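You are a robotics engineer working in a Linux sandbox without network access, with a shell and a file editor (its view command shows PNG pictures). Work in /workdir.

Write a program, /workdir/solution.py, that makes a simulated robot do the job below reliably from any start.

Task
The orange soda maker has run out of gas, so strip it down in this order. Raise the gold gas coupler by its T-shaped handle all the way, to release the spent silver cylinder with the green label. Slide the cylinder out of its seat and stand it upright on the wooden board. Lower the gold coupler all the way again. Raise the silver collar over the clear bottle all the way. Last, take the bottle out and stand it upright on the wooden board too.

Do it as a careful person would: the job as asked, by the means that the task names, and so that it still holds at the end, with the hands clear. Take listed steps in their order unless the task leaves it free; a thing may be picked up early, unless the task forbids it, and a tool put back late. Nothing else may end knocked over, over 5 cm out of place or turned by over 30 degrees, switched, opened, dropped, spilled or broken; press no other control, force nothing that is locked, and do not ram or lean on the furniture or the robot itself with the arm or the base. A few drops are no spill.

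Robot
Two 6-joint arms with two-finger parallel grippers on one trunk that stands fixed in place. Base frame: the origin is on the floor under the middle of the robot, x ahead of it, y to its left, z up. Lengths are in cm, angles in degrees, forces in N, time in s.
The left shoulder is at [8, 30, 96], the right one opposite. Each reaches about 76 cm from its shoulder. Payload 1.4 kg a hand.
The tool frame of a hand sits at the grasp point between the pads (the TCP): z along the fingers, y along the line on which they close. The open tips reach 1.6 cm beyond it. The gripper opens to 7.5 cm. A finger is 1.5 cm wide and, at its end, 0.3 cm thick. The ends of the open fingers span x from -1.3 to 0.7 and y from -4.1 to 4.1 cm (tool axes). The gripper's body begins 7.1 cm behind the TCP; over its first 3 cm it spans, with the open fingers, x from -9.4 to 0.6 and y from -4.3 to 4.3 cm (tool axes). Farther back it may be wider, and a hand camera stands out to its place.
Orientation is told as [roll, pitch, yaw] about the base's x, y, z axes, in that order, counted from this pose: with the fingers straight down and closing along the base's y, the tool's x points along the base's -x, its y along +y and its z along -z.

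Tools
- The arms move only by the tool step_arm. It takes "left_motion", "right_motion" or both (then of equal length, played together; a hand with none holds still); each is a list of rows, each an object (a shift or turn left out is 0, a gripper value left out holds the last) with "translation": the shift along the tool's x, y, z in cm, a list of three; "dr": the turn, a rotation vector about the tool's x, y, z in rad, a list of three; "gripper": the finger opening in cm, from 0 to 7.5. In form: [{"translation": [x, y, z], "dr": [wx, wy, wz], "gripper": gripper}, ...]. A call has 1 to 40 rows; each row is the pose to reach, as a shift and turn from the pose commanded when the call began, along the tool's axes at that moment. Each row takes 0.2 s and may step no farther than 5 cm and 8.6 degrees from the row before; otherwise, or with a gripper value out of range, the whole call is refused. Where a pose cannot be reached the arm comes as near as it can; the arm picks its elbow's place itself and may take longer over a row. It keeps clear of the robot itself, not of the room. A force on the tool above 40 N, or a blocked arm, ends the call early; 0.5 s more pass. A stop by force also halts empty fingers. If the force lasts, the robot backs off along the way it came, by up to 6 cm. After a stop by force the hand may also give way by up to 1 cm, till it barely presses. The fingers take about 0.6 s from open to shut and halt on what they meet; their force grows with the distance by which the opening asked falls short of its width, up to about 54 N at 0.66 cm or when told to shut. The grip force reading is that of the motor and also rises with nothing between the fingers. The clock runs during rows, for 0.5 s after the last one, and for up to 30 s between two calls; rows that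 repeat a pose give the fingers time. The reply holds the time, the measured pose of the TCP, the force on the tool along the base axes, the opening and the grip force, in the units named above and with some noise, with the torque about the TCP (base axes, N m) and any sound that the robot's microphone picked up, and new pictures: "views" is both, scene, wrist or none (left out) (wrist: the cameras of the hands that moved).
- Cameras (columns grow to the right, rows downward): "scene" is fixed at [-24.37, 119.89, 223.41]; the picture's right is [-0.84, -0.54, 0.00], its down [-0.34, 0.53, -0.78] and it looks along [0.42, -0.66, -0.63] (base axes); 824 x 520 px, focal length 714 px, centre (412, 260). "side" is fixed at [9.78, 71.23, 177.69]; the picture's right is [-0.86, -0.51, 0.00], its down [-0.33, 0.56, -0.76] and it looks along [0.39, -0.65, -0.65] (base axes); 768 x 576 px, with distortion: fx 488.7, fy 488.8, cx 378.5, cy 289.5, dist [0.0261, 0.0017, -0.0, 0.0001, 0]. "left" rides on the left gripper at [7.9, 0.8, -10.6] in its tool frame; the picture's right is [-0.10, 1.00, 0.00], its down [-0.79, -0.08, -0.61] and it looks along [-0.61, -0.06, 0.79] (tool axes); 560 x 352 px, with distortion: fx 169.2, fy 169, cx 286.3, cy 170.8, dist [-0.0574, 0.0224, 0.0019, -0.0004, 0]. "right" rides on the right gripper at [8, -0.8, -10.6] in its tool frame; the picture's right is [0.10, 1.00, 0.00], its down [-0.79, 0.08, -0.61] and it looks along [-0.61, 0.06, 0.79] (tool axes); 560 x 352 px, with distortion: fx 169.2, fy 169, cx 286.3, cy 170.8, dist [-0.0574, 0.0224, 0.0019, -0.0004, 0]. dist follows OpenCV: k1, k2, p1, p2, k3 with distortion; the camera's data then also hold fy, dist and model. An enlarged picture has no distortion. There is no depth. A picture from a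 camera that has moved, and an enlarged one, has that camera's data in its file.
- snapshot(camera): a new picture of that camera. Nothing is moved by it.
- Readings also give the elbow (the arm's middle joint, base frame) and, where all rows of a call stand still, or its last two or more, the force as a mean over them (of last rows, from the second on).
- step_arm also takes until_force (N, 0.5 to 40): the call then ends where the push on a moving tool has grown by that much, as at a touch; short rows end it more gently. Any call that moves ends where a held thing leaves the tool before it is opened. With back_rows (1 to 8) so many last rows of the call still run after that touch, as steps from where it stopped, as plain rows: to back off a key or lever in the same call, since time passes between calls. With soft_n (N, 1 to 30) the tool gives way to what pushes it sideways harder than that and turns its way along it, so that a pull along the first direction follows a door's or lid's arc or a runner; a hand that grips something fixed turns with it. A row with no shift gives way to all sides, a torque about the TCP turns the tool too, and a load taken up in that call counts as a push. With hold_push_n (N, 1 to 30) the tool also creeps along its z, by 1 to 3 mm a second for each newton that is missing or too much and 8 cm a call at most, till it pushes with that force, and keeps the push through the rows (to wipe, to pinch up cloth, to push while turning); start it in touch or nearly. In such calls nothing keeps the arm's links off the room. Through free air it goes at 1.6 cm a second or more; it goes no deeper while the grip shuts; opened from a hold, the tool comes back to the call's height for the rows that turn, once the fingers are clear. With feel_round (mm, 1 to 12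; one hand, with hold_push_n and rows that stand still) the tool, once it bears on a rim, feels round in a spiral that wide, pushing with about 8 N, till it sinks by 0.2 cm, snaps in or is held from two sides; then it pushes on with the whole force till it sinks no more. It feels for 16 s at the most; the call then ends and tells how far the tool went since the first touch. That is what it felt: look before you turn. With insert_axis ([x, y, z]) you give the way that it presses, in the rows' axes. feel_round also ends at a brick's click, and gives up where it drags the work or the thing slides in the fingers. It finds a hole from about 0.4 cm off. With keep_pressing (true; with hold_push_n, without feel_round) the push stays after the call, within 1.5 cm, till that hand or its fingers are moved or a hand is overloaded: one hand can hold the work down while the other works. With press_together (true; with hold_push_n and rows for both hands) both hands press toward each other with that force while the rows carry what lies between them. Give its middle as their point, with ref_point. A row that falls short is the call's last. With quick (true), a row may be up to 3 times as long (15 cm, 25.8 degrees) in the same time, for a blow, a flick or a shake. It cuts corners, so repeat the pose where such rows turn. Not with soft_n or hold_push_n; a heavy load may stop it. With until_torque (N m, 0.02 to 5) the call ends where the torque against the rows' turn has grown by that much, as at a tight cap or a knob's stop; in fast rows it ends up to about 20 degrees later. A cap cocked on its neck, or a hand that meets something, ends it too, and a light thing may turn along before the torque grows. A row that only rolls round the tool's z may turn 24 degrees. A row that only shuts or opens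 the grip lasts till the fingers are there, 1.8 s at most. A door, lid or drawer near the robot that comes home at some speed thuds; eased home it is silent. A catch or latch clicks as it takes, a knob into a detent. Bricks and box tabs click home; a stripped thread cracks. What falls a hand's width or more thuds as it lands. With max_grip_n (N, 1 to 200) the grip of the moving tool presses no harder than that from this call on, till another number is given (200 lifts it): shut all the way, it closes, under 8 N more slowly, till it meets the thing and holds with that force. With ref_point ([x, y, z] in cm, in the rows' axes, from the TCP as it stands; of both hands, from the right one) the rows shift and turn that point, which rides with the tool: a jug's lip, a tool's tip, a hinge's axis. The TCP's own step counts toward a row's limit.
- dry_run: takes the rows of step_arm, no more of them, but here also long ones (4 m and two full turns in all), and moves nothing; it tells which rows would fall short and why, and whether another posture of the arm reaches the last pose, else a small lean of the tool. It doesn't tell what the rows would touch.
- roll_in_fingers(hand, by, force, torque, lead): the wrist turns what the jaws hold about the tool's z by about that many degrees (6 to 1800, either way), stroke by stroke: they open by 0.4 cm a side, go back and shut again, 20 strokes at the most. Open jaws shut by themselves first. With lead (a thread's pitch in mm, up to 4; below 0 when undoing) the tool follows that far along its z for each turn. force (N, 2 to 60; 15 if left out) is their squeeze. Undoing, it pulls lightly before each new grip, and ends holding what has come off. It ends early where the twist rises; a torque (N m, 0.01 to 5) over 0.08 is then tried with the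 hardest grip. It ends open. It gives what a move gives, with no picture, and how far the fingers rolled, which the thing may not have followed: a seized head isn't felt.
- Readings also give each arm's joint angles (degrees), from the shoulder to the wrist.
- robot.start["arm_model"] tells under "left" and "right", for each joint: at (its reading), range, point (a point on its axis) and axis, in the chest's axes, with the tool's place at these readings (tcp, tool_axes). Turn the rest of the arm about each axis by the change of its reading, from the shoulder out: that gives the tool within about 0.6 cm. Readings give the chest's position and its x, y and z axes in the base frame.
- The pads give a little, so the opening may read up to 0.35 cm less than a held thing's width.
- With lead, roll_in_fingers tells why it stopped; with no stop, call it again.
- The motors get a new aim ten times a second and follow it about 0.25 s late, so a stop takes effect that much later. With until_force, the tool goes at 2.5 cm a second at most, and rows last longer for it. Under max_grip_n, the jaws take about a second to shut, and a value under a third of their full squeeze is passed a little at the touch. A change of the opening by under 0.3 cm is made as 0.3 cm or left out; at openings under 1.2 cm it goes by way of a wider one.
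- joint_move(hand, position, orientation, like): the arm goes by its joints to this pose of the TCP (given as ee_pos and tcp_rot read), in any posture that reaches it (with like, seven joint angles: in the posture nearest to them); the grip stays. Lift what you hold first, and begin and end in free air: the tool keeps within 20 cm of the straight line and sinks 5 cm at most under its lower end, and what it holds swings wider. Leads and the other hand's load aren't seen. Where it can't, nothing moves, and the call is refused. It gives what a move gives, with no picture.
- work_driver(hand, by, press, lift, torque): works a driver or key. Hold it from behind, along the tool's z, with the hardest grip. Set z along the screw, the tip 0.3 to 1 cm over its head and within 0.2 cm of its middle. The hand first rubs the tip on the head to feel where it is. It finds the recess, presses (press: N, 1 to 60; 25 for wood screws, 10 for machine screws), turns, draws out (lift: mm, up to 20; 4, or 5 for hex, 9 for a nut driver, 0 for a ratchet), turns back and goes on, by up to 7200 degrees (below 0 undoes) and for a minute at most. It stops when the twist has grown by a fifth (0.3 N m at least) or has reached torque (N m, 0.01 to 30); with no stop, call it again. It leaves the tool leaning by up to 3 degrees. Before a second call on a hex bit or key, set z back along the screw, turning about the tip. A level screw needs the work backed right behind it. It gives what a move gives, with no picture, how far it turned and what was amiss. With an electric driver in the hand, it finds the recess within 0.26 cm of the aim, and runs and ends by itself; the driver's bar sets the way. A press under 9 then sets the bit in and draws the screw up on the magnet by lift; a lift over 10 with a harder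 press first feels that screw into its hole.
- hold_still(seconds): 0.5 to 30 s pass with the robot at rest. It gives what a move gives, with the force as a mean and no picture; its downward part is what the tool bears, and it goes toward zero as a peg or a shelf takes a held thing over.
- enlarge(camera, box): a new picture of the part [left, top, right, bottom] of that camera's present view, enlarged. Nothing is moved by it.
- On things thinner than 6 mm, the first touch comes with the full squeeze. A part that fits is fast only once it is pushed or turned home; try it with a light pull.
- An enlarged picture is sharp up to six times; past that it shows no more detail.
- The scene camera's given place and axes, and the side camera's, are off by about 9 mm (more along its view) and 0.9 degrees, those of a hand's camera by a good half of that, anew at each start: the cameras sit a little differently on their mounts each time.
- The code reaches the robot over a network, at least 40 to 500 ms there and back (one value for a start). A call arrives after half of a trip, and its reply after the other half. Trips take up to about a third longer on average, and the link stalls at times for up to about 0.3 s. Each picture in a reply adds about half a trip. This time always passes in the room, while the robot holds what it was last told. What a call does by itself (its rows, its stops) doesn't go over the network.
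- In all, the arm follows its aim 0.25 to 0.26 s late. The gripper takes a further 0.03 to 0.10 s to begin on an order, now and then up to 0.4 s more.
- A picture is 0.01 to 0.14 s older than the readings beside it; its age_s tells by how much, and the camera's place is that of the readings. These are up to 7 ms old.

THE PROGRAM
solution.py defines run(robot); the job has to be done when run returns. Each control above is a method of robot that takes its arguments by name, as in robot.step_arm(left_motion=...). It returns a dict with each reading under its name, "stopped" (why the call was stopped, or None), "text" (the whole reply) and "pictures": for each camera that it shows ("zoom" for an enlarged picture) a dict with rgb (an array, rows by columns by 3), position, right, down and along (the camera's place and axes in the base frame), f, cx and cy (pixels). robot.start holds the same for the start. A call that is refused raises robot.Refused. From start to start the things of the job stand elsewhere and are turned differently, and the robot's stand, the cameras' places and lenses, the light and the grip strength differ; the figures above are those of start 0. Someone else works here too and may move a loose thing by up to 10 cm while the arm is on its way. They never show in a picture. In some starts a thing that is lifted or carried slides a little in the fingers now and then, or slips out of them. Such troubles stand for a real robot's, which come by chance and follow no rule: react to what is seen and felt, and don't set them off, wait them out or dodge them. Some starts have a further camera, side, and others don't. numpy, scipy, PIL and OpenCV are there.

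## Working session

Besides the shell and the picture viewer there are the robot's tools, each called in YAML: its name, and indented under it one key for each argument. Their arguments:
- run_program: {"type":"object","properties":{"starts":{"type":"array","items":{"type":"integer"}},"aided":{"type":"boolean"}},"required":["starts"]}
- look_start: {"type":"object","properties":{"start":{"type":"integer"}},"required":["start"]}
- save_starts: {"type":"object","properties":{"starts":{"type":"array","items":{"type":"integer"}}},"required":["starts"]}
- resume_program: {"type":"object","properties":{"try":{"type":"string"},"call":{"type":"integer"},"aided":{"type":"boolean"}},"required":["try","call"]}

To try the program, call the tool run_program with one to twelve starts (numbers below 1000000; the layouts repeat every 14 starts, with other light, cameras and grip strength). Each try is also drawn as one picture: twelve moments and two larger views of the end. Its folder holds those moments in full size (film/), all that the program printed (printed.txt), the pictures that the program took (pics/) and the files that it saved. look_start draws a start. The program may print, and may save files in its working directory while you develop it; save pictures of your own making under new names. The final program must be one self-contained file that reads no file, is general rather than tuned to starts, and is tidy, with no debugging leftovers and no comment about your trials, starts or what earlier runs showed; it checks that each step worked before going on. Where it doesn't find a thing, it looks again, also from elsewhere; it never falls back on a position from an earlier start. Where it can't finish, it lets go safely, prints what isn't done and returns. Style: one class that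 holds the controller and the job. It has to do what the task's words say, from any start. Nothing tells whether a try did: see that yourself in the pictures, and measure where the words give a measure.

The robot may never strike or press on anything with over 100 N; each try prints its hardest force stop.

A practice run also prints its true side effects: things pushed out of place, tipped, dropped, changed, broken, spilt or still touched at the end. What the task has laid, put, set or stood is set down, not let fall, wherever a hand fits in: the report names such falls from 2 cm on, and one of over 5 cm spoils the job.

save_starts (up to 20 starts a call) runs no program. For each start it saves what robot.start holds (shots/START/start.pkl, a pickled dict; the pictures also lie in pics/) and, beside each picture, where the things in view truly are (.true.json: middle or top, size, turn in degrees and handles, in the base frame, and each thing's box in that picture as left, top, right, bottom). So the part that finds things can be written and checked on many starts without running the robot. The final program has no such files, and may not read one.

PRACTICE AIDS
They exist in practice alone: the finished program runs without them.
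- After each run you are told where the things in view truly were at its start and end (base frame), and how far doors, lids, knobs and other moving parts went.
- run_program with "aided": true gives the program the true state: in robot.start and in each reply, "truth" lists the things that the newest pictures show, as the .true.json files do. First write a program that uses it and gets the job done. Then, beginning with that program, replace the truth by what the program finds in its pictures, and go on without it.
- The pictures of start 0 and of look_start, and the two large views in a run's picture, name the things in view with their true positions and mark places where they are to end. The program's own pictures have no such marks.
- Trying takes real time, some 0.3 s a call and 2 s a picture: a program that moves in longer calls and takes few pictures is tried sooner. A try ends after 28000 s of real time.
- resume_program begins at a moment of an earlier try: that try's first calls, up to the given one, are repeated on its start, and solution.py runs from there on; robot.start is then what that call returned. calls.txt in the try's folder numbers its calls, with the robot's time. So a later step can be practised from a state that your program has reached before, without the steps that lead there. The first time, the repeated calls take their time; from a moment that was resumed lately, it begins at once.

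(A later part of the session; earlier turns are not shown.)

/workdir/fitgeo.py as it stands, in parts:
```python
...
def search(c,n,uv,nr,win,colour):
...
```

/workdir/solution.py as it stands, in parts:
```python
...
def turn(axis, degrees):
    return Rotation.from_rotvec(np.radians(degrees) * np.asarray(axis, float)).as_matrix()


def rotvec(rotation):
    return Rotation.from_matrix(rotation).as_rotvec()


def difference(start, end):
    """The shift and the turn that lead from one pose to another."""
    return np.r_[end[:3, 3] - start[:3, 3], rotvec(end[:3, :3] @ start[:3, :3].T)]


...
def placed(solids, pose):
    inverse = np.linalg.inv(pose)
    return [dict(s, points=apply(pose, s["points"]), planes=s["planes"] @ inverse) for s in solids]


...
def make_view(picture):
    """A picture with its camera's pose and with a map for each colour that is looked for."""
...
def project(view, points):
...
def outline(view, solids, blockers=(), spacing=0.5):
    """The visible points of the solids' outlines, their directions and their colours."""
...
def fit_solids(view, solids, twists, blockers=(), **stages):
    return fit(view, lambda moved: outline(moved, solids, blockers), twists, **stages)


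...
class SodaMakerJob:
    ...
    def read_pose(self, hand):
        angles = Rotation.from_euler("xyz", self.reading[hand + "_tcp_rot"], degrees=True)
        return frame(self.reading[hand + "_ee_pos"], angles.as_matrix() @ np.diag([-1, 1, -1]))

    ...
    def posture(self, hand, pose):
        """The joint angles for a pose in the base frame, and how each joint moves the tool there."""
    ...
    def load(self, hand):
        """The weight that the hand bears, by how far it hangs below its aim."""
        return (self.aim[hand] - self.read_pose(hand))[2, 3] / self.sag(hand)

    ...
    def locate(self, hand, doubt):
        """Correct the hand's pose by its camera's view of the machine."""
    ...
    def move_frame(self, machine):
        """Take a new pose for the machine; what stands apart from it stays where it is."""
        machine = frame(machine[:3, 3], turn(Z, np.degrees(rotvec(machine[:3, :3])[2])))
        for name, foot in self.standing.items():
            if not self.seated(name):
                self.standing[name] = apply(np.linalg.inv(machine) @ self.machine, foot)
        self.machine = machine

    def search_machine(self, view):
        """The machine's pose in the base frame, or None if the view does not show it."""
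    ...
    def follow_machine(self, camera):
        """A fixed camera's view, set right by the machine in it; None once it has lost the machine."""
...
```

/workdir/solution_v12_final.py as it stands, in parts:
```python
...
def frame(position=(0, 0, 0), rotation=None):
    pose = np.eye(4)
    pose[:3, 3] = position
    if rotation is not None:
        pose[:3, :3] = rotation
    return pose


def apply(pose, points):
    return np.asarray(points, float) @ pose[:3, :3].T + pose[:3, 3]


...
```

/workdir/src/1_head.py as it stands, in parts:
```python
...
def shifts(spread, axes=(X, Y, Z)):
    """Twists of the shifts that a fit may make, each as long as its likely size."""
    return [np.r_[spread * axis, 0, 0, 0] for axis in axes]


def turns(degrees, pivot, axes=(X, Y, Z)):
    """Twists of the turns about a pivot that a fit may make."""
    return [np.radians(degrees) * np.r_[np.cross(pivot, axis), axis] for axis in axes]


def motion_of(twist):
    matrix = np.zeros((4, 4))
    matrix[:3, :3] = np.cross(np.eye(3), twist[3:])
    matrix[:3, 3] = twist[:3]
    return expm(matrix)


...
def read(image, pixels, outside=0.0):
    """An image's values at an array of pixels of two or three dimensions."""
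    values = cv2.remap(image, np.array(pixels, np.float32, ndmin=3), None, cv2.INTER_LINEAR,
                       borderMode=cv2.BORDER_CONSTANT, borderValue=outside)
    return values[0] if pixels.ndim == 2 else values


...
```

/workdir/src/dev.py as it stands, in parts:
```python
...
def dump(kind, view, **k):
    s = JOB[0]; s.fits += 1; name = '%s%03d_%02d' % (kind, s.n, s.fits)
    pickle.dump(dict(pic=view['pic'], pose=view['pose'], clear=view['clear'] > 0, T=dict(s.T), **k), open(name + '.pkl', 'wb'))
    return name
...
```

```bash
cd /workdir; cat > t44.py <<'E'
import pickle, json, sys, numpy as np, cv2
from PIL import Image
import solution as S
from solution import *
np.set_printoptions(precision=2, suppress=True, linewidth=170)
d='runs/074_start2035/pics/'
def pic(n):
    j=json.load(open(d+n+'.json')); j['rgb']=np.array(Image.open(d+n+'.png').convert('RGB'))
    for k in ('position','right','down','along','dist'):
        if k in j: j[k]=np.array(j[k],float)
    return j
def draw(view, solids):
    im = np.clip(np.exp(view['log']) - 15, 0, 255); im = (255 * (im / 255) ** .7).astype(np.uint8)
    im = cv2.resize(im, None, fx=2, fy=2, interpolation=cv2.INTER_CUBIC)
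    P = outline(view, solids)[0]
    for u, v in (project(view, P) * 2 + .5): cv2.circle(im, (int(u * 16), int(v * 16)), 14, (0, 255, 255), -1, cv2.LINE_AA, 4)
    return im[:,:,::-1]
class R:
    start=pickle.load(open('shots/2035/start.pkl','rb'))
    start['pictures']['right']=pic('000_right')
job=SodaMakerJob(R)
nominal=np.linalg.inv(job.read_pose('right'))@make_view(R.start['pictures']['right'])['pose']
print('mount',difference(nominal,job.mount['right'])[:3],np.degrees(difference(nominal,job.mount['right'])[3:]))
m=job.search_machine(make_view(pic('002_side'))); job.sight['side']=np.linalg.inv(m)
job.standing['cylinder']=np.array([4.4,39.2,2.2])
v=make_view(pic('155_zoom')); job.fixed_view=lambda c: dict(v,pose=job.sight[c]@v['pose'])
job.follow_machine('side'); job.machine=np.eye(4); job.move_frame(np.linalg.inv(job.sight['side'])); job.standing['cylinder']=np.array([4.4,39.2,2.2])
print(job.machine[:3,3],np.degrees(rotvec(job.machine[:3,:3])))
def setpose(p):
    pose=make_view(p)['pose']@np.linalg.inv(nominal)
    ang,_=job.posture('right',pose); 
    job.reading['right_joint angles']=ang; job.reading['right_ee_pos']=pose[:3,3]
    job.reading['right_tcp_rot']=Rotation.from_matrix(pose[:3,:3]@np.diag([-1,1,-1])).as_euler('xyz',degrees=True)
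job.reading['right_joint angles']=[33.1, 24.3, 0.0, 98.0, -23.3, 122.9, 8.2]; job.reading['right_ee_pos']=[58.83, -5.65, 104.34]; job.reading['right_tcp_rot']=[23.7, -81.8, -24.0]
r137=dict(job.reading)
def ypr(R): return Rotation.from_matrix(R @ turn(Y, 90).T).as_euler('ZYX', degrees=True).round(1)
ims=[]
_bf=S.best_fit
def bf(view,solids,twists,blockers=()):
    res=[S.fit_solids(view, solids, twists, blockers, bands=b) for b in ((), (0.5,), (1.2, 0.5))]
    for mo,sh in res:
        P=np.linalg.inv(mo)@job.pose('right'); print('     %.2f'%sh,P[:3,3],ypr(P[:3,:3]))
    mo,sh=max(res,key=lambda r:r[1]); ims.append(draw(view,placed(solids,mo))); return mo,sh
S.best_fit=bf
for n,doubt,w in (('159_right',2.0,7.5),('162_right',1.0,7.17),('165_right',.4,7.17)):
    p=pic(n); setpose(p); job.reading['right_grip_width']=w
    job.step=lambda *a,**k:{'pictures':{'right':p}}
    print(n,'before',job.pose('right')[:3,3],ypr(job.pose('right')[:3,:3]))
    job.locate('right',doubt)
    print(n,'after',job.pose('right')[:3,3],ypr(job.pose('right')[:3,:3]),job.error['right'])
job.reading.update(r137); print('at 137',job.pose('right')[:3,3],ypr(job.pose('right')[:3,:3]))
d='runs/075_start2035/pics/'; p=pic('170_right'); job.locate('right',.6); print('at 137',job.pose('right')[:3,3],ypr(job.pose('right')[:3,:3]))
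cv2.imwrite('v_2035.jpg',np.vstack([np.hstack(ims[:2]),np.hstack(ims[2:4])]))
E
python3 t44.py
```

```text
mount [0.6  0.15 0.06] [ 0.08  0.03 -0.08]
[63.4  -4.12 90.56] [ 0.    0.   -0.21]
159_right before [-19.13 -18.8   20.35] [29.4 27.9  4.5]
     0.38 [-18.59 -19.61  19.96] [30.6 26.1  2.6]
     0.54 [-20.46 -19.15  20.03] [27.7 24.  -1.3]
     0.53 [-20.49 -19.15  20.  ] [27.7 24.  -1.3]
159_right after [-20.46 -19.15  20.03] [27.8 24.  -1.3] [-0.14 -1.79  0.   -0.32 -2.37  0.5  -3.24 -1.68  0.09 -2.42]
162_right before [-15.26  -1.99  14.09] [ 0.  20.6 -0.9]
     0.56 [-15.48  -0.72  14.32] [-3.5 20.7 -2.8]
     0.54 [-16.07  -1.77  13.04] [ 1.2 15.4 -3. ]
     0.55 [-16.06  -1.8   13.04] [ 1.3 15.4 -3. ]
162_right after [-15.48  -0.72  14.32] [-3.5 20.8 -2.8] [-0.44 -1.16  0.   -0.41 -1.67  3.37 -3.28 -2.11  2.41 -1.73]
165_right before [-7.29 -0.21 14.16] [-3.9  6.   2. ]
     0.75 [-6.75 -0.6  14.28] [-3.9  6.5  0.5]
     0.76 [-6.75 -0.6  14.28] [-3.9  6.5  0.5]
     0.76 [-6.75 -0.6  14.28] [-3.9  6.6  0.5]
165_right after [-6.75 -0.6  14.28] [-3.9  6.5  0.5] [-0.55 -1.05  0.   -0.4  -1.18  3.3  -4.42 -1.57  2.2  -1.33]
at 137 [-5.86 -1.11 14.25] [-3.6  5.1  0. ]
     0.74 [-6.34 -0.71 14.35] [-4.3  5.4  0.1]
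     0.74 [-6.33 -0.71 14.35] [-4.2  5.3  0.1]
     0.75 [-6.34 -0.71 14.34] [-4.2  5.3  0.1]
at 137 [-6.34 -0.71 14.34] [-4.2  5.3  0.1]
```

View /workdir/v_2035.jpg

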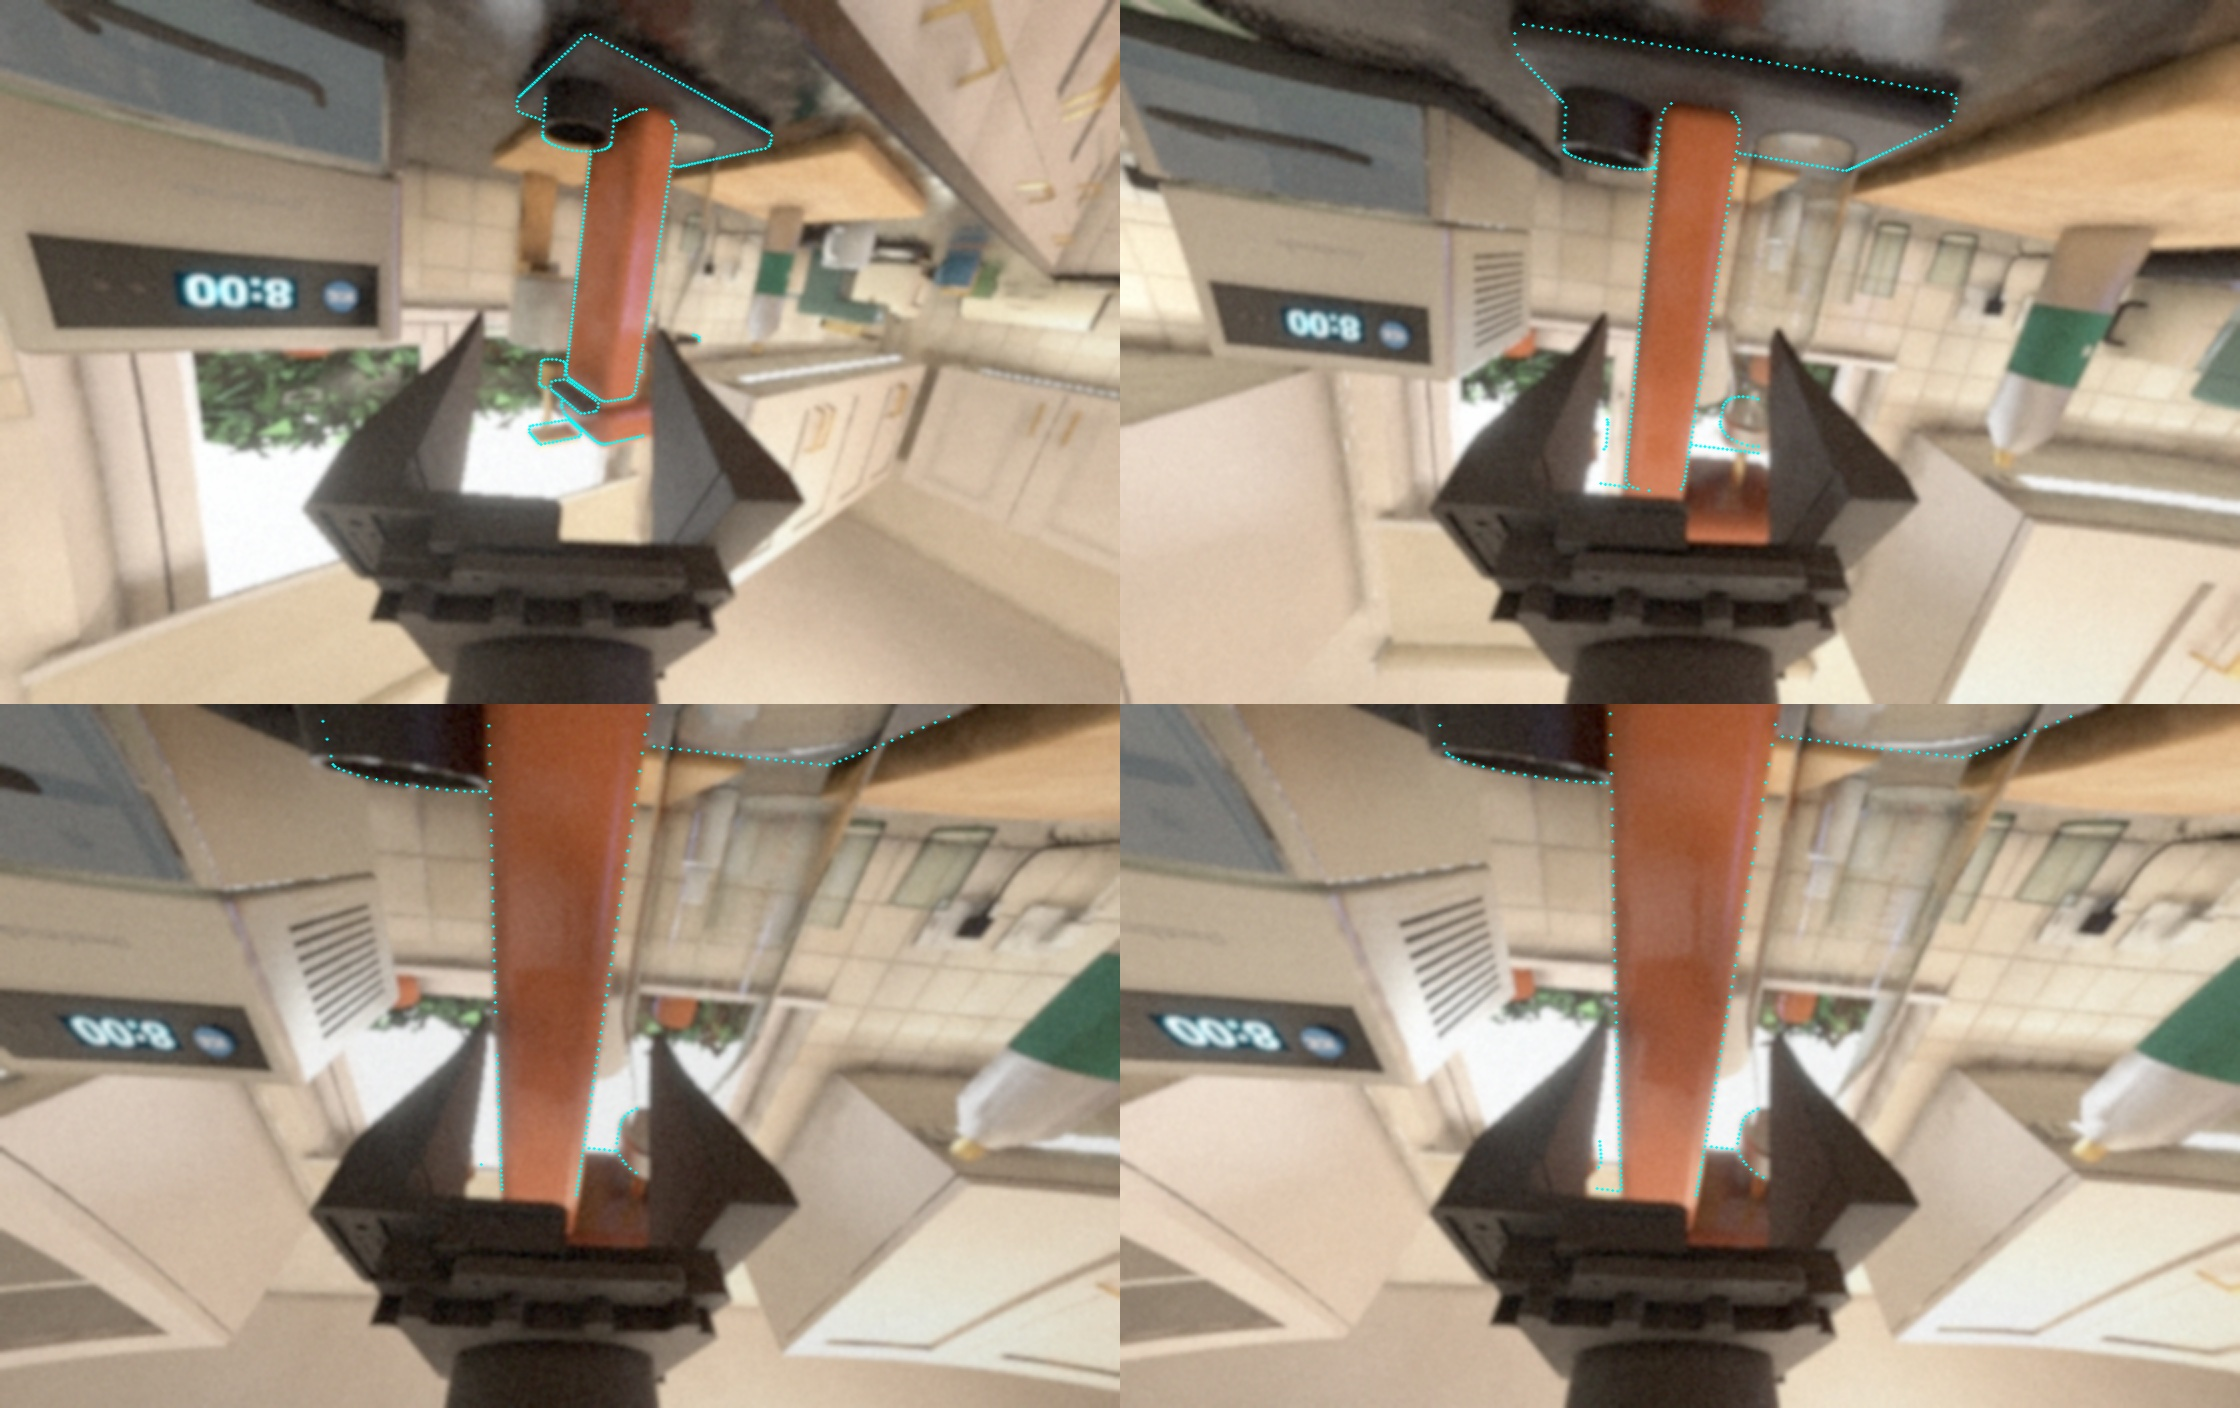

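```bash
cd /workdir; sed -e 's/mo,sh=max(res,key=lambda r:r\[1\]);/mo,sh=max(res[1:] if len(ims)==1 else res,key=lambda r:r[1]);/' t44.py > t45.py; python3 t45.py
```

```text
mount [0.6  0.15 0.06] [ 0.08  0.03 -0.08]
[63.4  -4.12 90.56] [ 0.    0.   -0.21]
159_right before [-19.13 -18.8   20.35] [29.4 27.9  4.5]
     0.38 [-18.59 -19.61  19.96] [30.6 26.1  2.6]
     0.54 [-20.46 -19.15  20.03] [27.7 24.  -1.3]
     0.53 [-20.49 -19.15  20.  ] [27.7 24.  -1.3]
159_right after [-20.46 -19.15  20.03] [27.8 24.  -1.3] [-0.14 -1.79  0.   -0.32 -2.37  0.5  -3.24 -1.68  0.09 -2.42]
162_right before [-15.26  -1.99  14.09] [ 0.  20.6 -0.9]
     0.56 [-15.48  -0.72  14.32] [-3.5 20.7 -2.8]
     0.54 [-16.07  -1.77  13.04] [ 1.2 15.4 -3. ]
     0.55 [-16.06  -1.8   13.04] [ 1.3 15.4 -3. ]
162_right after [-16.06  -1.8   13.04] [ 1.3 15.4 -3. ] [ 0.36 -2.66  0.   -1.13 -7.21  1.05 -9.44 -3.09 -0.12 -6.37]
165_right before [-8.29 -1.59 13.47] [-0.5 -0.1  0.6]
     0.36 [-7.78 -1.7  13.25] [-0.3  0.5  0.3]
     0.45 [-8.14 -1.08 13.45] [0.4 1.3 1. ]
     0.42 [-7.47 -0.88 13.39] [-0.7  0.2  1.2]
165_right after [-8.14 -1.08 13.45] [0.4 1.3 1. ] [ 0.52 -2.47  0.   -0.83 -6.02  0.3  -8.08 -2.79 -0.01 -5.54]
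at 137 [-7.28 -1.6  13.49] [ 0.7 -0.3  0.3]
     0.53 [-6.63 -1.02 13.69] [1.4 1.3 0.1]
     0.69 [-6.63 -0.98 13.94] [ 0.7  3.  -0.1]
     0.52 [-7.21 -0.89 13.39] [ 0.8 -0.9 -0.9]
at 137 [-6.63 -0.98 13.94] [ 0.7  3.  -0.1]
```

View /workdir/v_2035.jpg

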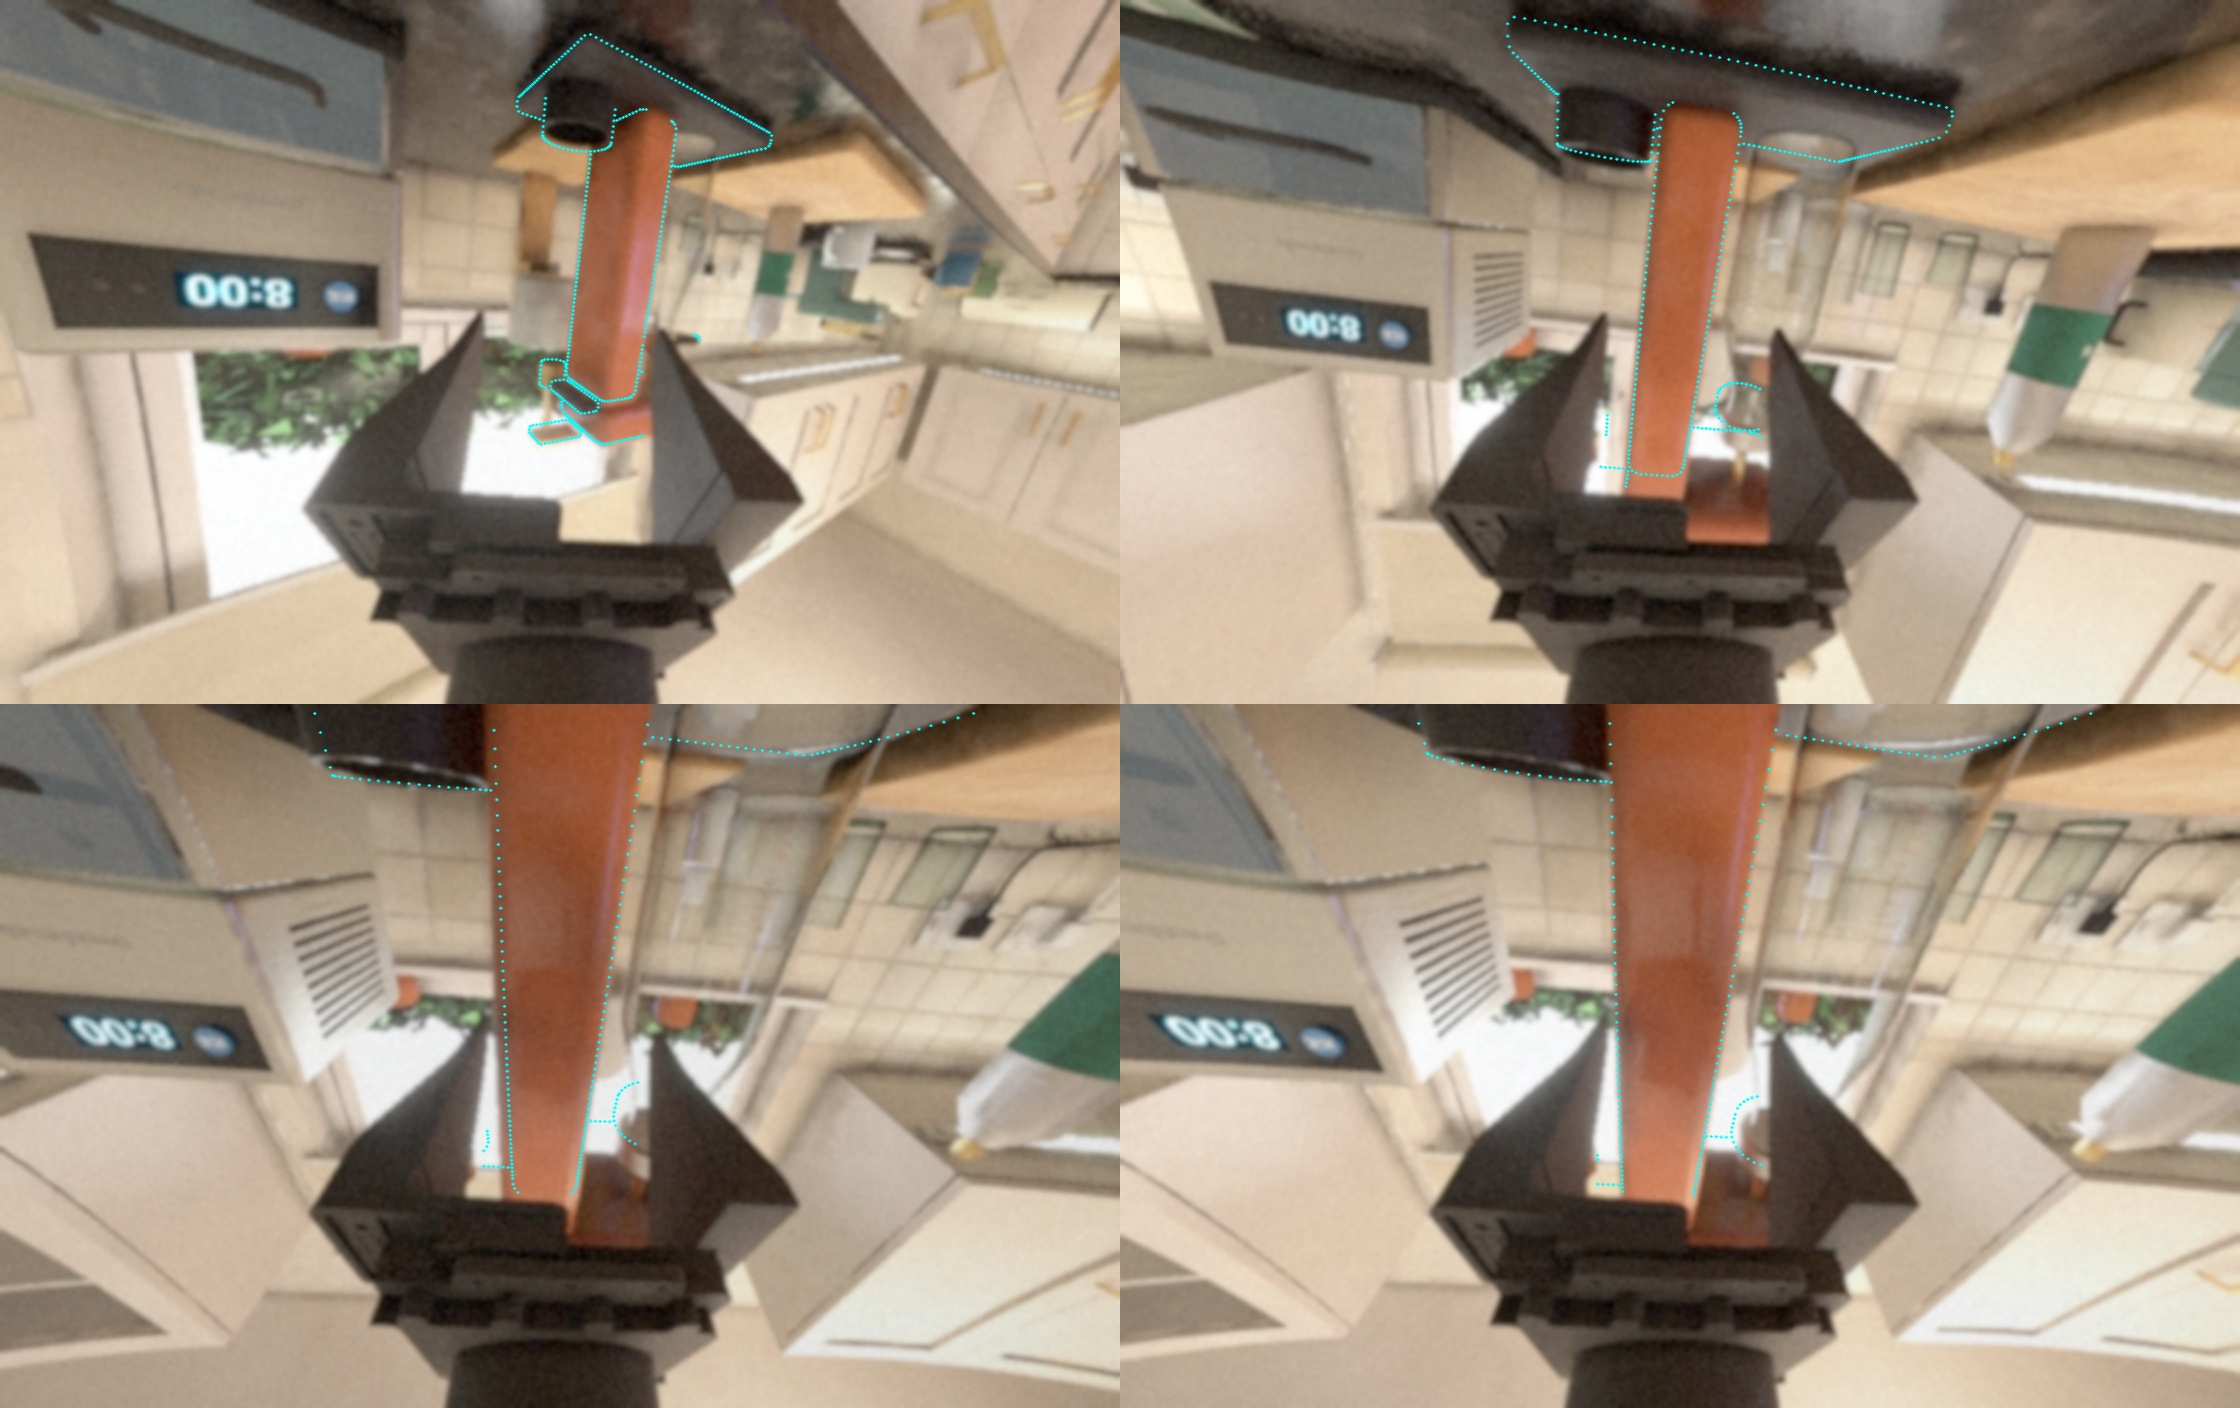

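```bash
cd /workdir; cat > t46.py <<'E'
import pickle, glob, os, numpy as np, collections
rows=[]
for f in sorted(glob.glob('runs/*/fit*.pkl')):
    run=int(f.split('/')[1][:3])
    if run<40: continue
    try: d=pickle.load(open(f,'rb'))
    except Exception as e: continue
    if d['pic']['rgb'].shape[:2]!=(352,560) or len(d['solids'])<5 or len(d['twists'])!=6: continue
    tw=np.array(d['twists']); doubt=round(np.linalg.norm(tw[0])/0.8,2)
    ax=tw[3:,3:]; A=np.vstack([np.cross(np.eye(3),a).T for a in ax]); piv=np.linalg.lstsq(A,tw[3:,:3].ravel(),rcond=None)[0]
    rows.append((f,run,doubt,d['share'],piv))
pickle.dump(rows,open('fitindex.pkl','wb'))
print(len(rows),collections.Counter((r[1]) for r in rows))
for db in (2.0,1.0,0.4):
    s=np.array([r[3] for r in rows if r[2]==db]); print(db,len(s),np.percentile(s,[0.5,2,5,10,25,50,75,95]).round(2))
def kind(p):
    if p[2]<17 and abs(p[1]+1.75)<6: return 'column'
    if p[2]>27.5: return 'coupler'
    if p[2]>23.5 and p[1]>5: return 'collar'
    if p[1]<-6: return 'cyl'
    return 'bottle'
for db in (1.0,0.4):
  for k in ('column','coupler','collar','cyl','bottle'):
    s=np.array([r[3] for r in rows if r[2]==db and kind(r[4])==k]); print(db,k,len(s),np.percentile(s,[0,2,5,10,25,50,75,95]).round(2) if len(s) else '')
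E
time python3 t46.py
```

```text
1129 Counter({51: 292, 46: 240, 40: 228, 71: 111, 48: 96, 60: 94, 61: 68})
2.0 496 [0.44 0.5  0.53 0.56 0.59 0.63 0.66 0.7 ]
1.0 317 [0.51 0.54 0.57 0.59 0.63 0.68 0.72 0.78]
0.4 316 [0.53 0.58 0.6  0.63 0.66 0.7  0.73 0.86]
1.0 column 95 [0.37 0.52 0.54 0.57 0.6  0.65 0.68 0.74]
1.0 coupler 93 [0.52 0.54 0.56 0.61 0.64 0.68 0.72 0.75]
1.0 collar 86 [0.56 0.56 0.58 0.61 0.64 0.7  0.76 0.78]
1.0 cyl 43 [0.61 0.62 0.64 0.65 0.67 0.71 0.75 0.78]
1.0 bottle 0 
0.4 column 94 [0.49 0.54 0.59 0.63 0.67 0.71 0.76 0.86]
0.4 coupler 90 [0.57 0.58 0.6  0.62 0.65 0.68 0.71 0.75]
0.4 collar 83 [0.59 0.62 0.65 0.66 0.69 0.71 0.76 0.87]
0.4 cyl 43 [0.57 0.57 0.59 0.6  0.63 0.66 0.7  0.73]
0.4 bottle 6 [0.77 0.77 0.77 0.77 0.79 0.85 0.88 0.9 ]
real	0m25.140s
user	0m1.878s
sys	0m3.122s
```

```bash
cd /workdir; cat > t47.py <<'E'
src=open('t45.py').read().split("for n,doubt,w in")[0]
exec(src)
import time
def multi(view,solids,twists,blockers,pose,n=30,seed=0):
    rnd=np.random.default_rng(seed); out=[]
    for k in range(n):
        m0=motion_of(rnd.normal(size=6)*1.0@np.array(twists))
        mo,sh=S.fit_solids(dict(view,pose=np.linalg.inv(m0)@view['pose']),solids,twists,blockers,bands=(0.5,))
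        out.append((sh,np.linalg.inv(m0@mo)@pose))
    return sorted(out,key=lambda r:-r[0])
cases=[]
_b=bf
def bf2(view,solids,twists,blockers=()):
    cases.append((view,solids,twists,blockers,job.pose('right'))); return _b(view,solids,twists,blockers)
S.best_fit=bf2
for n,doubt,w in (('159_right',2.0,7.5),('162_right',1.0,7.17),('165_right',.4,7.17)):
    p=pic(n); setpose(p); job.reading['right_grip_width']=w
    job.step=lambda *a,**k:{'pictures':{'right':p}}
    job.locate('right',doubt)
pickle.dump(cases,open('cases2035.pkl','wb'))
for view,solids,twists,blockers,pose in cases[1:]:
    print('---')
    for doubt in (0.4,1,1.5,2,3):
        t=time.time(); mo,sh=_bf(view,solids,shifts(0.8*doubt)+turns(1.8*doubt,pose[:3,3]),blockers); P=np.linalg.inv(mo)@pose
        print('doubt',doubt,'%.2f'%sh,P[:3,3],ypr(P[:3,:3]),'%.2fs'%(time.time()-t))
    for sh,P in multi(view,solids,shifts(0.8)+turns(1.8,pose[:3,3]),blockers,pose)[:10]: print('   %.2f'%sh,P[:3,3],ypr(P[:3,:3]))
E
python3 t47.py | tail -34
```

```text
     0.45 [-8.14 -1.08 13.45] [0.4 1.3 1. ]
     0.42 [-7.47 -0.88 13.39] [-0.7  0.2  1.2]
---
doubt 0.4 0.65 [-15.36  -1.5   13.94] [-0.1 20.3 -3.5] 0.18s
doubt 1 0.56 [-15.48  -0.72  14.32] [-3.5 20.7 -2.8] 0.22s
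doubt 1.5 0.56 [-16.06  -1.74  13.02] [ 1.1 15.4 -3.2] 0.19s
doubt 2 0.57 [-15.48  -0.39  14.23] [-5.  20.4 -2.9] 0.18s
doubt 3 0.56 [-15.45  -0.38  14.21] [-5.1 20.4 -3. ] 0.19s
   0.65 [-15.3   -1.75  13.85] [ 1.2 19.9 -3.3]
   0.63 [-15.33  -1.58  13.82] [ 0.4 19.8 -3.4]
   0.62 [-15.34  -1.81  14.03] [ 1.5 20.4 -3.3]
   0.62 [-15.5   -1.62  13.62] [ 0.6 18.7 -3.2]
   0.62 [-15.36  -1.67  13.71] [ 0.9 19.3 -3.3]
   0.62 [-15.34  -1.59  13.77] [ 0.5 19.6 -3.3]
   0.59 [-15.43  -1.78  13.82] [ 1.3 19.4 -3.3]
   0.58 [-16.07  -1.73  13.06] [ 1.  15.5 -3. ]
   0.57 [-16.07  -1.72  13.06] [ 1.  15.4 -3. ]
   0.56 [-16.07  -1.72  13.08] [ 0.9 15.5 -2.9]
---
doubt 0.4 0.45 [-8.14 -1.08 13.45] [0.4 1.3 1. ] 0.16s
doubt 1 0.51 [-7.59 -0.74 13.38] [ 0.6 -2.  -0.7] 0.16s
doubt 1.5 0.43 [-8.39 -1.08 13.25] [ 0.  -5.6  2.2] 0.16s
doubt 2 0.44 [-8.28 -0.87 13.24] [-2.2 -5.3  2.3] 0.17s
doubt 3 0.43 [-8.9  -1.15 12.87] [-0.1 -9.2  2.8] 0.17s
   0.55 [-7.5  -0.93 12.41] [ 2.9 -1.6 -0.6]
   0.52 [-7.35 -0.83 14.01] [-1.   0.8  1.3]
   0.48 [-7.77 -0.58 13.13] [-1.1 -1.6 -0.7]
   0.46 [-7.57 -0.57 12.68] [-1.7 -3.1 -1. ]
   0.46 [-7.53 -0.72 12.64] [ 0.2 -1.7 -0.9]
   0.45 [-7.65 -0.73 12.41] [ 0.2 -2.9 -0.4]
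   0.45 [-8.24 -0.71 13.23] [-4.  -4.9  2.2]
   0.44 [-8.18 -0.64 13.21] [-4.7 -4.8  2.1]
   0.44 [-8.19 -1.04 14.18] [-0.1 -4.9  2.1]
   0.44 [-7.43 -0.93 13.9 ] [0.  0.1 1.3]
```

```bash
cd /workdir; cat > t48.py <<'E'
import os; os.environ['OMP_NUM_THREADS']=os.environ['OPENBLAS_NUM_THREADS']='1'
import pickle, sys, time, numpy as np, cv2
cv2.setNumThreads(1)
from multiprocessing import Pool
from solution_v12_final import *
rows=[r for r in pickle.load(open('fitindex.pkl','rb')) if r[2] in (1.0,0.4)]
def load(f):
    d=pickle.load(open(f,'rb')); v=make_view(d['pic']); v['pose']=d['pose']; v['clear']=d['clear'].astype(np.float32); return d,v
def work(r):
    f,run,doubt,share,piv=r; d,v=load(f); so,bl=d['solids'],d['blockers']; res={}
    tw=lambda k: shifts(0.8*k)+turns(1.8*k,piv)
    for k in (0.4,1.0,0.16,2.0):
        for b in ((),(0.5,),(1.2,0.5)): res[(k,b)]=fit_solids(v,so,tw(k),bl,bands=b)
    rnd=np.random.default_rng(0)
    best=max(res.values(),key=lambda x:x[1])
    for i in range(16):
        m0=best[0]@motion_of(rnd.normal(size=6)@np.array(tw(0.4)))
        mo,sh=fit_solids(dict(v,pose=np.linalg.inv(m0)@v['pose']),so,tw(0.4),bl,bands=((),(0.5,))[i%2])
        res[('climb',i)]=(m0@mo,sh)
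        if sh>best[1]: best=(m0@mo,sh)
    return r,res
if __name__=='__main__':
    with Pool(2) as p: out=p.map(work,rows,chunksize=8)
    pickle.dump(out,open('multi.pkl','wb'))
E
time timeout 570 python3 t48.py
```

```text
real	9m30.010s
user	0m0.468s
sys	0m0.091s
```

```bash
cd /workdir; pkill -f t48.py; time python3 t48.py
```

```text
real	8m35.490s
user	16m52.994s
sys	0m4.206s
```

```bash
cd /workdir; cat > t49.py <<'E'
import pickle, numpy as np
from solution_v12_final import *
np.set_printoptions(precision=2, suppress=True, linewidth=170)
out=pickle.load(open('multi.pkl','rb'))
def kind(p):
    if p[2]<17 and abs(p[1]+1.75)<6: return 'column'
    if p[2]>27.5: return 'coupler'
    if p[2]>23.5 and p[1]>5: return 'collar'
    if p[1]<-6: return 'cyl'
    return 'bottle'
B=((),(0.5,),(1.2,0.5))
strat={'now':lambda d:[(d,b) for b in B],
 'narrow too':lambda d:[(k,b) for b in B for k in (d,round(.4*d,2))],
 'all doubts':lambda d:[(k,b) for b in B for k in (0.16,.4,1.0,2.0)],
 'all+climb':lambda d:[(k,b) for b in B for k in (0.16,.4,1.0,2.0)]+[('climb',i) for i in range(16)]}
pose={}
for r,res in out:
    d=pickle.load(open(r[0],'rb')); v=d['pic']; ax=np.column_stack([v['right'],v['down'],v['along']])
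    pose[r[0]]=(d['pose'],frame(v['position'],Rotation.from_matrix(ax).as_matrix()))
pickle.dump(pose,open('poses.pkl','wb'))
for name,s in strat.items():
    E=[];sh=[]
    for (r1,a),(r2,b) in zip(out,out[1:]):
        if not(r1[2]==1.0 and r2[2]==0.4 and r1[0].split('/')[1]==r2[0].split('/')[1] and kind(r1[4])==kind(r2[4])): continue
        m1,s1=max((a[k] for k in s(1.0)),key=lambda x:x[1]); m2,s2=max((b[k] for k in s(0.4)),key=lambda x:x[1])
        t1,t2=np.linalg.inv(m1)@pose[r1[0]][0],np.linalg.inv(m2)@pose[r2[0]][0]
        pred=t1@np.linalg.inv(pose[r1[0]][1])@pose[r2[0]][1]
        gap=t2@np.linalg.inv(pred); tcp=apply(np.linalg.inv(m2),r2[4])
        E.append(np.r_[apply(gap,tcp)-tcp,np.degrees(rotvec(gap[:3,:3]))]); sh.append((s1,s2,kind(r1[4])=='column'))
    E=np.array(E); sh=np.array(sh)
    for lab,m in (('column',sh[:,2]==1),('other',sh[:,2]==0)):
        print('%-11s %-6s'%(name,lab),m.sum(),'share',sh[m,:2].mean(0),'sd',E[m].std(0),'p98',np.percentile(np.abs(E[m]-E[m].mean(0)),98,axis=0))
E
python3 t49.py
```

```text
now         column 94 share [0.65 0.72] sd [0.49 0.36 0.37 0.62 0.69 1.17] p98 [0.99 0.63 0.82 1.4  1.44 2.36]
now         other  213 share [0.69 0.69] sd [0.23 0.24 0.24 0.74 0.36 1.12] p98 [0.82 0.51 0.71 2.05 0.91 3.55]
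narrow too  column 94 share [0.66 0.72] sd [0.47 0.35 0.39 0.64 1.05 1.33] p98 [1.02 0.66 0.87 1.41 2.73 2.65]
narrow too  other  213 share [0.69 0.7 ] sd [0.23 0.24 0.23 0.71 0.33 1.04] p98 [0.77 0.57 0.7  2.06 0.82 3.51]
all doubts  column 94 share [0.66 0.73] sd [0.48 0.34 0.43 0.64 1.34 1.8 ] p98 [1.   0.63 1.02 1.44 3.27 4.1 ]
all doubts  other  213 share [0.69 0.71] sd [0.29 0.27 0.24 0.75 0.4  1.72] p98 [1.02 0.68 0.72 1.91 0.93 6.36]
all+climb   column 94 share [0.68 0.78] sd [0.53 0.37 0.44 0.66 1.6  2.12] p98 [1.16 0.81 1.08 1.61 3.38 4.24]
all+climb   other  213 share [0.7  0.72] sd [0.31 0.34 0.25 0.86 0.48 1.73] p98 [1.08 0.84 0.74 2.32 1.22 6.33]
```

```bash
cd /workdir; python3 - <<'E'
import glob,re,numpy as np
n=0
for f in sorted(glob.glob('runs/*/log.txt')):
    last=None;n+=1
    for l in open(f):
        m=re.search(r'\| m\[\s*([-\d.]+)\s+([-\d.]+)\s*\]',l)
        if not m: continue
        p=np.array([float(m[1]),float(m[2])])
        if last is not None and np.linalg.norm(p-last)>2.5 and int(f.split('/')[1][:3])>=20: print(f,last,p,re.sub(' +',' ',l)[:110].strip())
        last=p
print(n)
E
cat > t50.py <<'E'
import pickle, numpy as np
from solution_v12_final import *
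np.set_printoptions(precision=2, suppress=True, linewidth=170)
out=pickle.load(open('multi.pkl','rb')); pose=pickle.load(open('poses.pkl','rb'))
def kind(p):
    if p[2]<17 and abs(p[1]+1.75)<6: return 'column'
    if p[2]>27.5: return 'coupler'
    if p[2]>23.5 and p[1]>5: return 'collar'
    if p[1]<-6: return 'cyl'
    return 'bottle'
B=((),(0.5,),(1.2,0.5))
def size(m,piv,d): return (((apply(m,piv)-piv)/(0.8*d))**2).sum()+((np.degrees(rotvec(m[:3,:3]))/(1.8*d))**2).sum()
for name,ks in (('now',(1.0,)),('narrow too',(1.0,0.4))):
  for lam in (0,0.002,0.005,0.01,0.02):
    E=[];sh=[]
    for (r1,a),(r2,b) in zip(out,out[1:]):
        if not(r1[2]==1.0 and r2[2]==0.4 and r1[0].split('/')[1]==r2[0].split('/')[1] and kind(r1[4])==kind(r2[4])): continue
        m1,s1=max((a[(k,bb)] for k in ks for bb in B),key=lambda x:x[1]-lam*size(x[0],r1[4],1.0)); m2,s2=max((b[(k,bb)] for k in (0.4,1.0) for bb in B),key=lambda x:x[1]-0.002*size(x[0],r2[4],1.0))
        t1,t2=np.linalg.inv(m1)@pose[r1[0]][0],np.linalg.inv(m2)@pose[r2[0]][0]
        pred=t1@np.linalg.inv(pose[r1[0]][1])@pose[r2[0]][1]
        gap=t2@np.linalg.inv(pred); tcp=apply(np.linalg.inv(m2),r2[4])
        E.append(np.r_[apply(gap,tcp)-tcp,np.degrees(rotvec(gap[:3,:3]))]); sh.append((s1,s2,kind(r1[4])=='column',size(m1,r1[4],1.0)))
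    E=np.array(E); sh=np.array(sh)
    for lab,m in (('column',sh[:,2]==1),('other',sh[:,2]==0)):
        print('%-11s %.3f %-6s'%(name,lam,lab),'share',sh[m,:2].mean(0),'sd',E[m].std(0),'max',np.abs(E[m]-E[m].mean(0)).max(axis=0),'size',np.percentile(sh[m,3],[50,90,100]))
E
python3 t50.py
```

```text
150
now         0.000 column share [0.65 0.73] sd [0.51 0.35 0.41 0.62 0.88 1.38] max [1.08 1.33 1.28 2.13 2.54 3.45] size [ 2.88  8.23 24.33]
now         0.000 other  share [0.69 0.7 ] sd [0.29 0.27 0.24 0.76 0.39 1.63] max [1.23 1.04 1.03 2.44 1.09 6.98] size [ 1.87  6.61 18.75]
now         0.002 column share [0.65 0.73] sd [0.51 0.35 0.41 0.62 0.88 1.53] max [1.07 1.32 1.28 2.13 2.55 6.68] size [ 2.88  7.87 24.33]
now         0.002 other  share [0.69 0.7 ] sd [0.29 0.27 0.24 0.76 0.39 1.63] max [1.23 1.04 1.03 2.44 1.09 6.98] size [ 1.87  6.61 18.75]
now         0.005 column share [0.65 0.73] sd [0.5  0.35 0.41 0.62 0.86 1.5 ] max [1.05 1.32 1.28 2.13 2.54 6.64] size [ 2.76  7.87 24.33]
now         0.005 other  share [0.69 0.7 ] sd [0.29 0.27 0.24 0.75 0.39 1.63] max [1.23 1.04 1.03 2.44 1.09 6.98] size [ 1.87  6.61 18.75]
now         0.010 column share [0.65 0.73] sd [0.5  0.35 0.41 0.61 0.87 1.5 ] max [1.05 1.32 1.28 2.14 2.51 6.63] size [ 2.64  7.87 24.33]
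now         0.010 other  share [0.69 0.7 ] sd [0.29 0.27 0.24 0.75 0.39 1.62] max [1.23 1.04 1.03 2.44 1.09 6.99] size [ 1.87  6.61 18.75]
now         0.020 column share [0.64 0.73] sd [0.53 0.35 0.48 1.07 1.1  1.6 ] max [1.15 1.3  2.52 8.39 3.89 6.45] size [ 2.17  7.09 11.86]
now         0.020 other  share [0.68 0.7 ] sd [0.3  0.31 0.31 0.73 0.48 1.58] max [1.22 2.13 2.89 2.38 3.32 7.01] size [ 1.79  6.15 12.45]
narrow too  0.000 column share [0.66 0.73] sd [0.5  0.34 0.41 0.63 1.22 1.51] max [1.36 1.31 1.04 2.16 5.33 4.25] size [ 2.18  7.24 24.33]
narrow too  0.000 other  share [0.69 0.7 ] sd [0.29 0.29 0.24 0.76 0.4  1.64] max [1.22 1.31 1.02 2.45 1.25 6.98] size [ 1.72  6.31 18.75]
narrow too  0.002 column share [0.66 0.73] sd [0.5  0.34 0.41 0.63 1.22 1.64] max [1.37 1.29 1.04 2.16 5.32 6.47] size [ 2.18  7.09 24.33]
narrow too  0.002 other  share [0.69 0.7 ] sd [0.29 0.29 0.24 0.76 0.4  1.64] max [1.22 1.31 1.02 2.45 1.26 6.99] size [ 1.68  6.26 18.75]
narrow too  0.005 column share [0.66 0.73] sd [0.48 0.34 0.41 0.64 1.26 1.64] max [1.39 1.3  1.04 2.17 5.29 5.5 ] size [ 2.07  6.71 24.33]
narrow too  0.005 other  share [0.69 0.7 ] sd [0.29 0.29 0.24 0.75 0.4  1.64] max [1.22 1.31 1.02 2.45 1.26 6.99] size [ 1.68  6.26 18.75]
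narrow too  0.010 column share [0.65 0.73] sd [0.48 0.34 0.45 0.77 1.35 1.66] max [1.42 1.27 2.04 4.21 5.33 5.28] size [1.89 5.86 8.93]
narrow too  0.010 other  share [0.69 0.7 ] sd [0.29 0.28 0.24 0.76 0.4  1.64] max [1.21 1.32 1.02 2.45 1.27 7.  ] size [ 1.66  6.2  18.75]
narrow too  0.020 column share [0.65 0.73] sd [0.5  0.35 0.46 1.1  1.37 1.64] max [1.44 1.26 2.04 8.62 5.3  5.17] size [1.77 3.63 8.93]
narrow too  0.020 other  share [0.68 0.7 ] sd [0.3  0.3  0.34 0.79 0.47 1.62] max [1.2  1.33 2.74 2.4  2.22 7.05] size [ 1.65  5.37 11.89]
```

```bash
cd /workdir; cat > t51.py <<'E'
import pickle, glob, numpy as np, collections
from solution_v12_final import *
np.set_printoptions(precision=1, suppress=True, linewidth=170)
errs=[]
for run in sorted(glob.glob('runs/*')):
    if int(run.split('/')[1][:3])<40: continue
    seq=collections.defaultdict(list)
    for f in sorted(glob.glob(run+'/fit*.pkl'),key=lambda f:int(f[:-4].split('_')[-1])):
        d=pickle.load(open(f,'rb'))
        if len(d['twists'])!=3 or d['pose'][2,3]<50 or len(d['solids'])<5 or d['share']<0.45: continue
        v=d['pic']; ax=np.column_stack([v['right'],v['down'],v['along']]); cam=frame(v['position'],Rotation.from_matrix(ax).as_matrix())
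        machine=cam@np.linalg.inv(np.linalg.inv(d['motion'])@d['pose'])
        seq[tuple(np.round(np.array(v['position'])/5))].append((machine[:2,3],np.array(d['T']['soda maker']['centre'][:2]),d['share']))
    if not seq: continue
    line=run+' '
    for k,s in seq.items():
        e=np.array([(m-s[0][0])-(t-s[0][1]) for m,t,_ in s]); errs.append(np.linalg.norm(e,axis=1).max())
        line+=' | n%d true %s err %s max %.1f'%(len(s),s[-1][1]-s[0][1],e[-1],errs[-1])
    if max(errs[-len(seq):])>0.6 or np.linalg.norm(s[-1][1]-s[0][1])>2: print(line)
print(len(errs),np.percentile(errs,[50,90,100]))
E
python3 t51.py
```

```text
Traceback (most recent call last):
  File "/workdir/t51.py", line 13, in <module>
    seq[tuple(np.round(np.array(v['position'])/5))].append((machine[:2,3],np.array(d['T']['soda maker']['centre'][:2]),d['share']))
                                                                                   ~~~~~~^^^^^^^^^^^^^^
KeyError: 'soda maker'
```

```bash
cd /workdir; sed -i "s/ or d\['share'\]<0.45: continue/ or d['share']<0.45 or 'soda maker' not in d['T']: continue/" t51.py; python3 t51.py
```

```text
runs/060_start2010  | n9 true [1.2 3.7] err [ 0. -0.] max 0.1 | n9 true [1.2 3.7] err [ 0. -0.] max 0.0
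runs/061_start1026  | n8 true [-0.8  2.9] err [-0.  -0.1] max 0.1 | n8 true [-0.8  2.9] err [-0.1 -0. ] max 0.1
runs/061_start2010  | n11 true [1.5 4.7] err [-0.1  0. ] max 0.1 | n11 true [1.5 4.7] err [-0.1  0. ] max 0.1
runs/071_start2010  | n11 true [1.  2.2] err [-0. -0.] max 0.1 | n11 true [1.  2.2] err [-0. -0.] max 0.1
86 [0.1 0.1 0.2]
```

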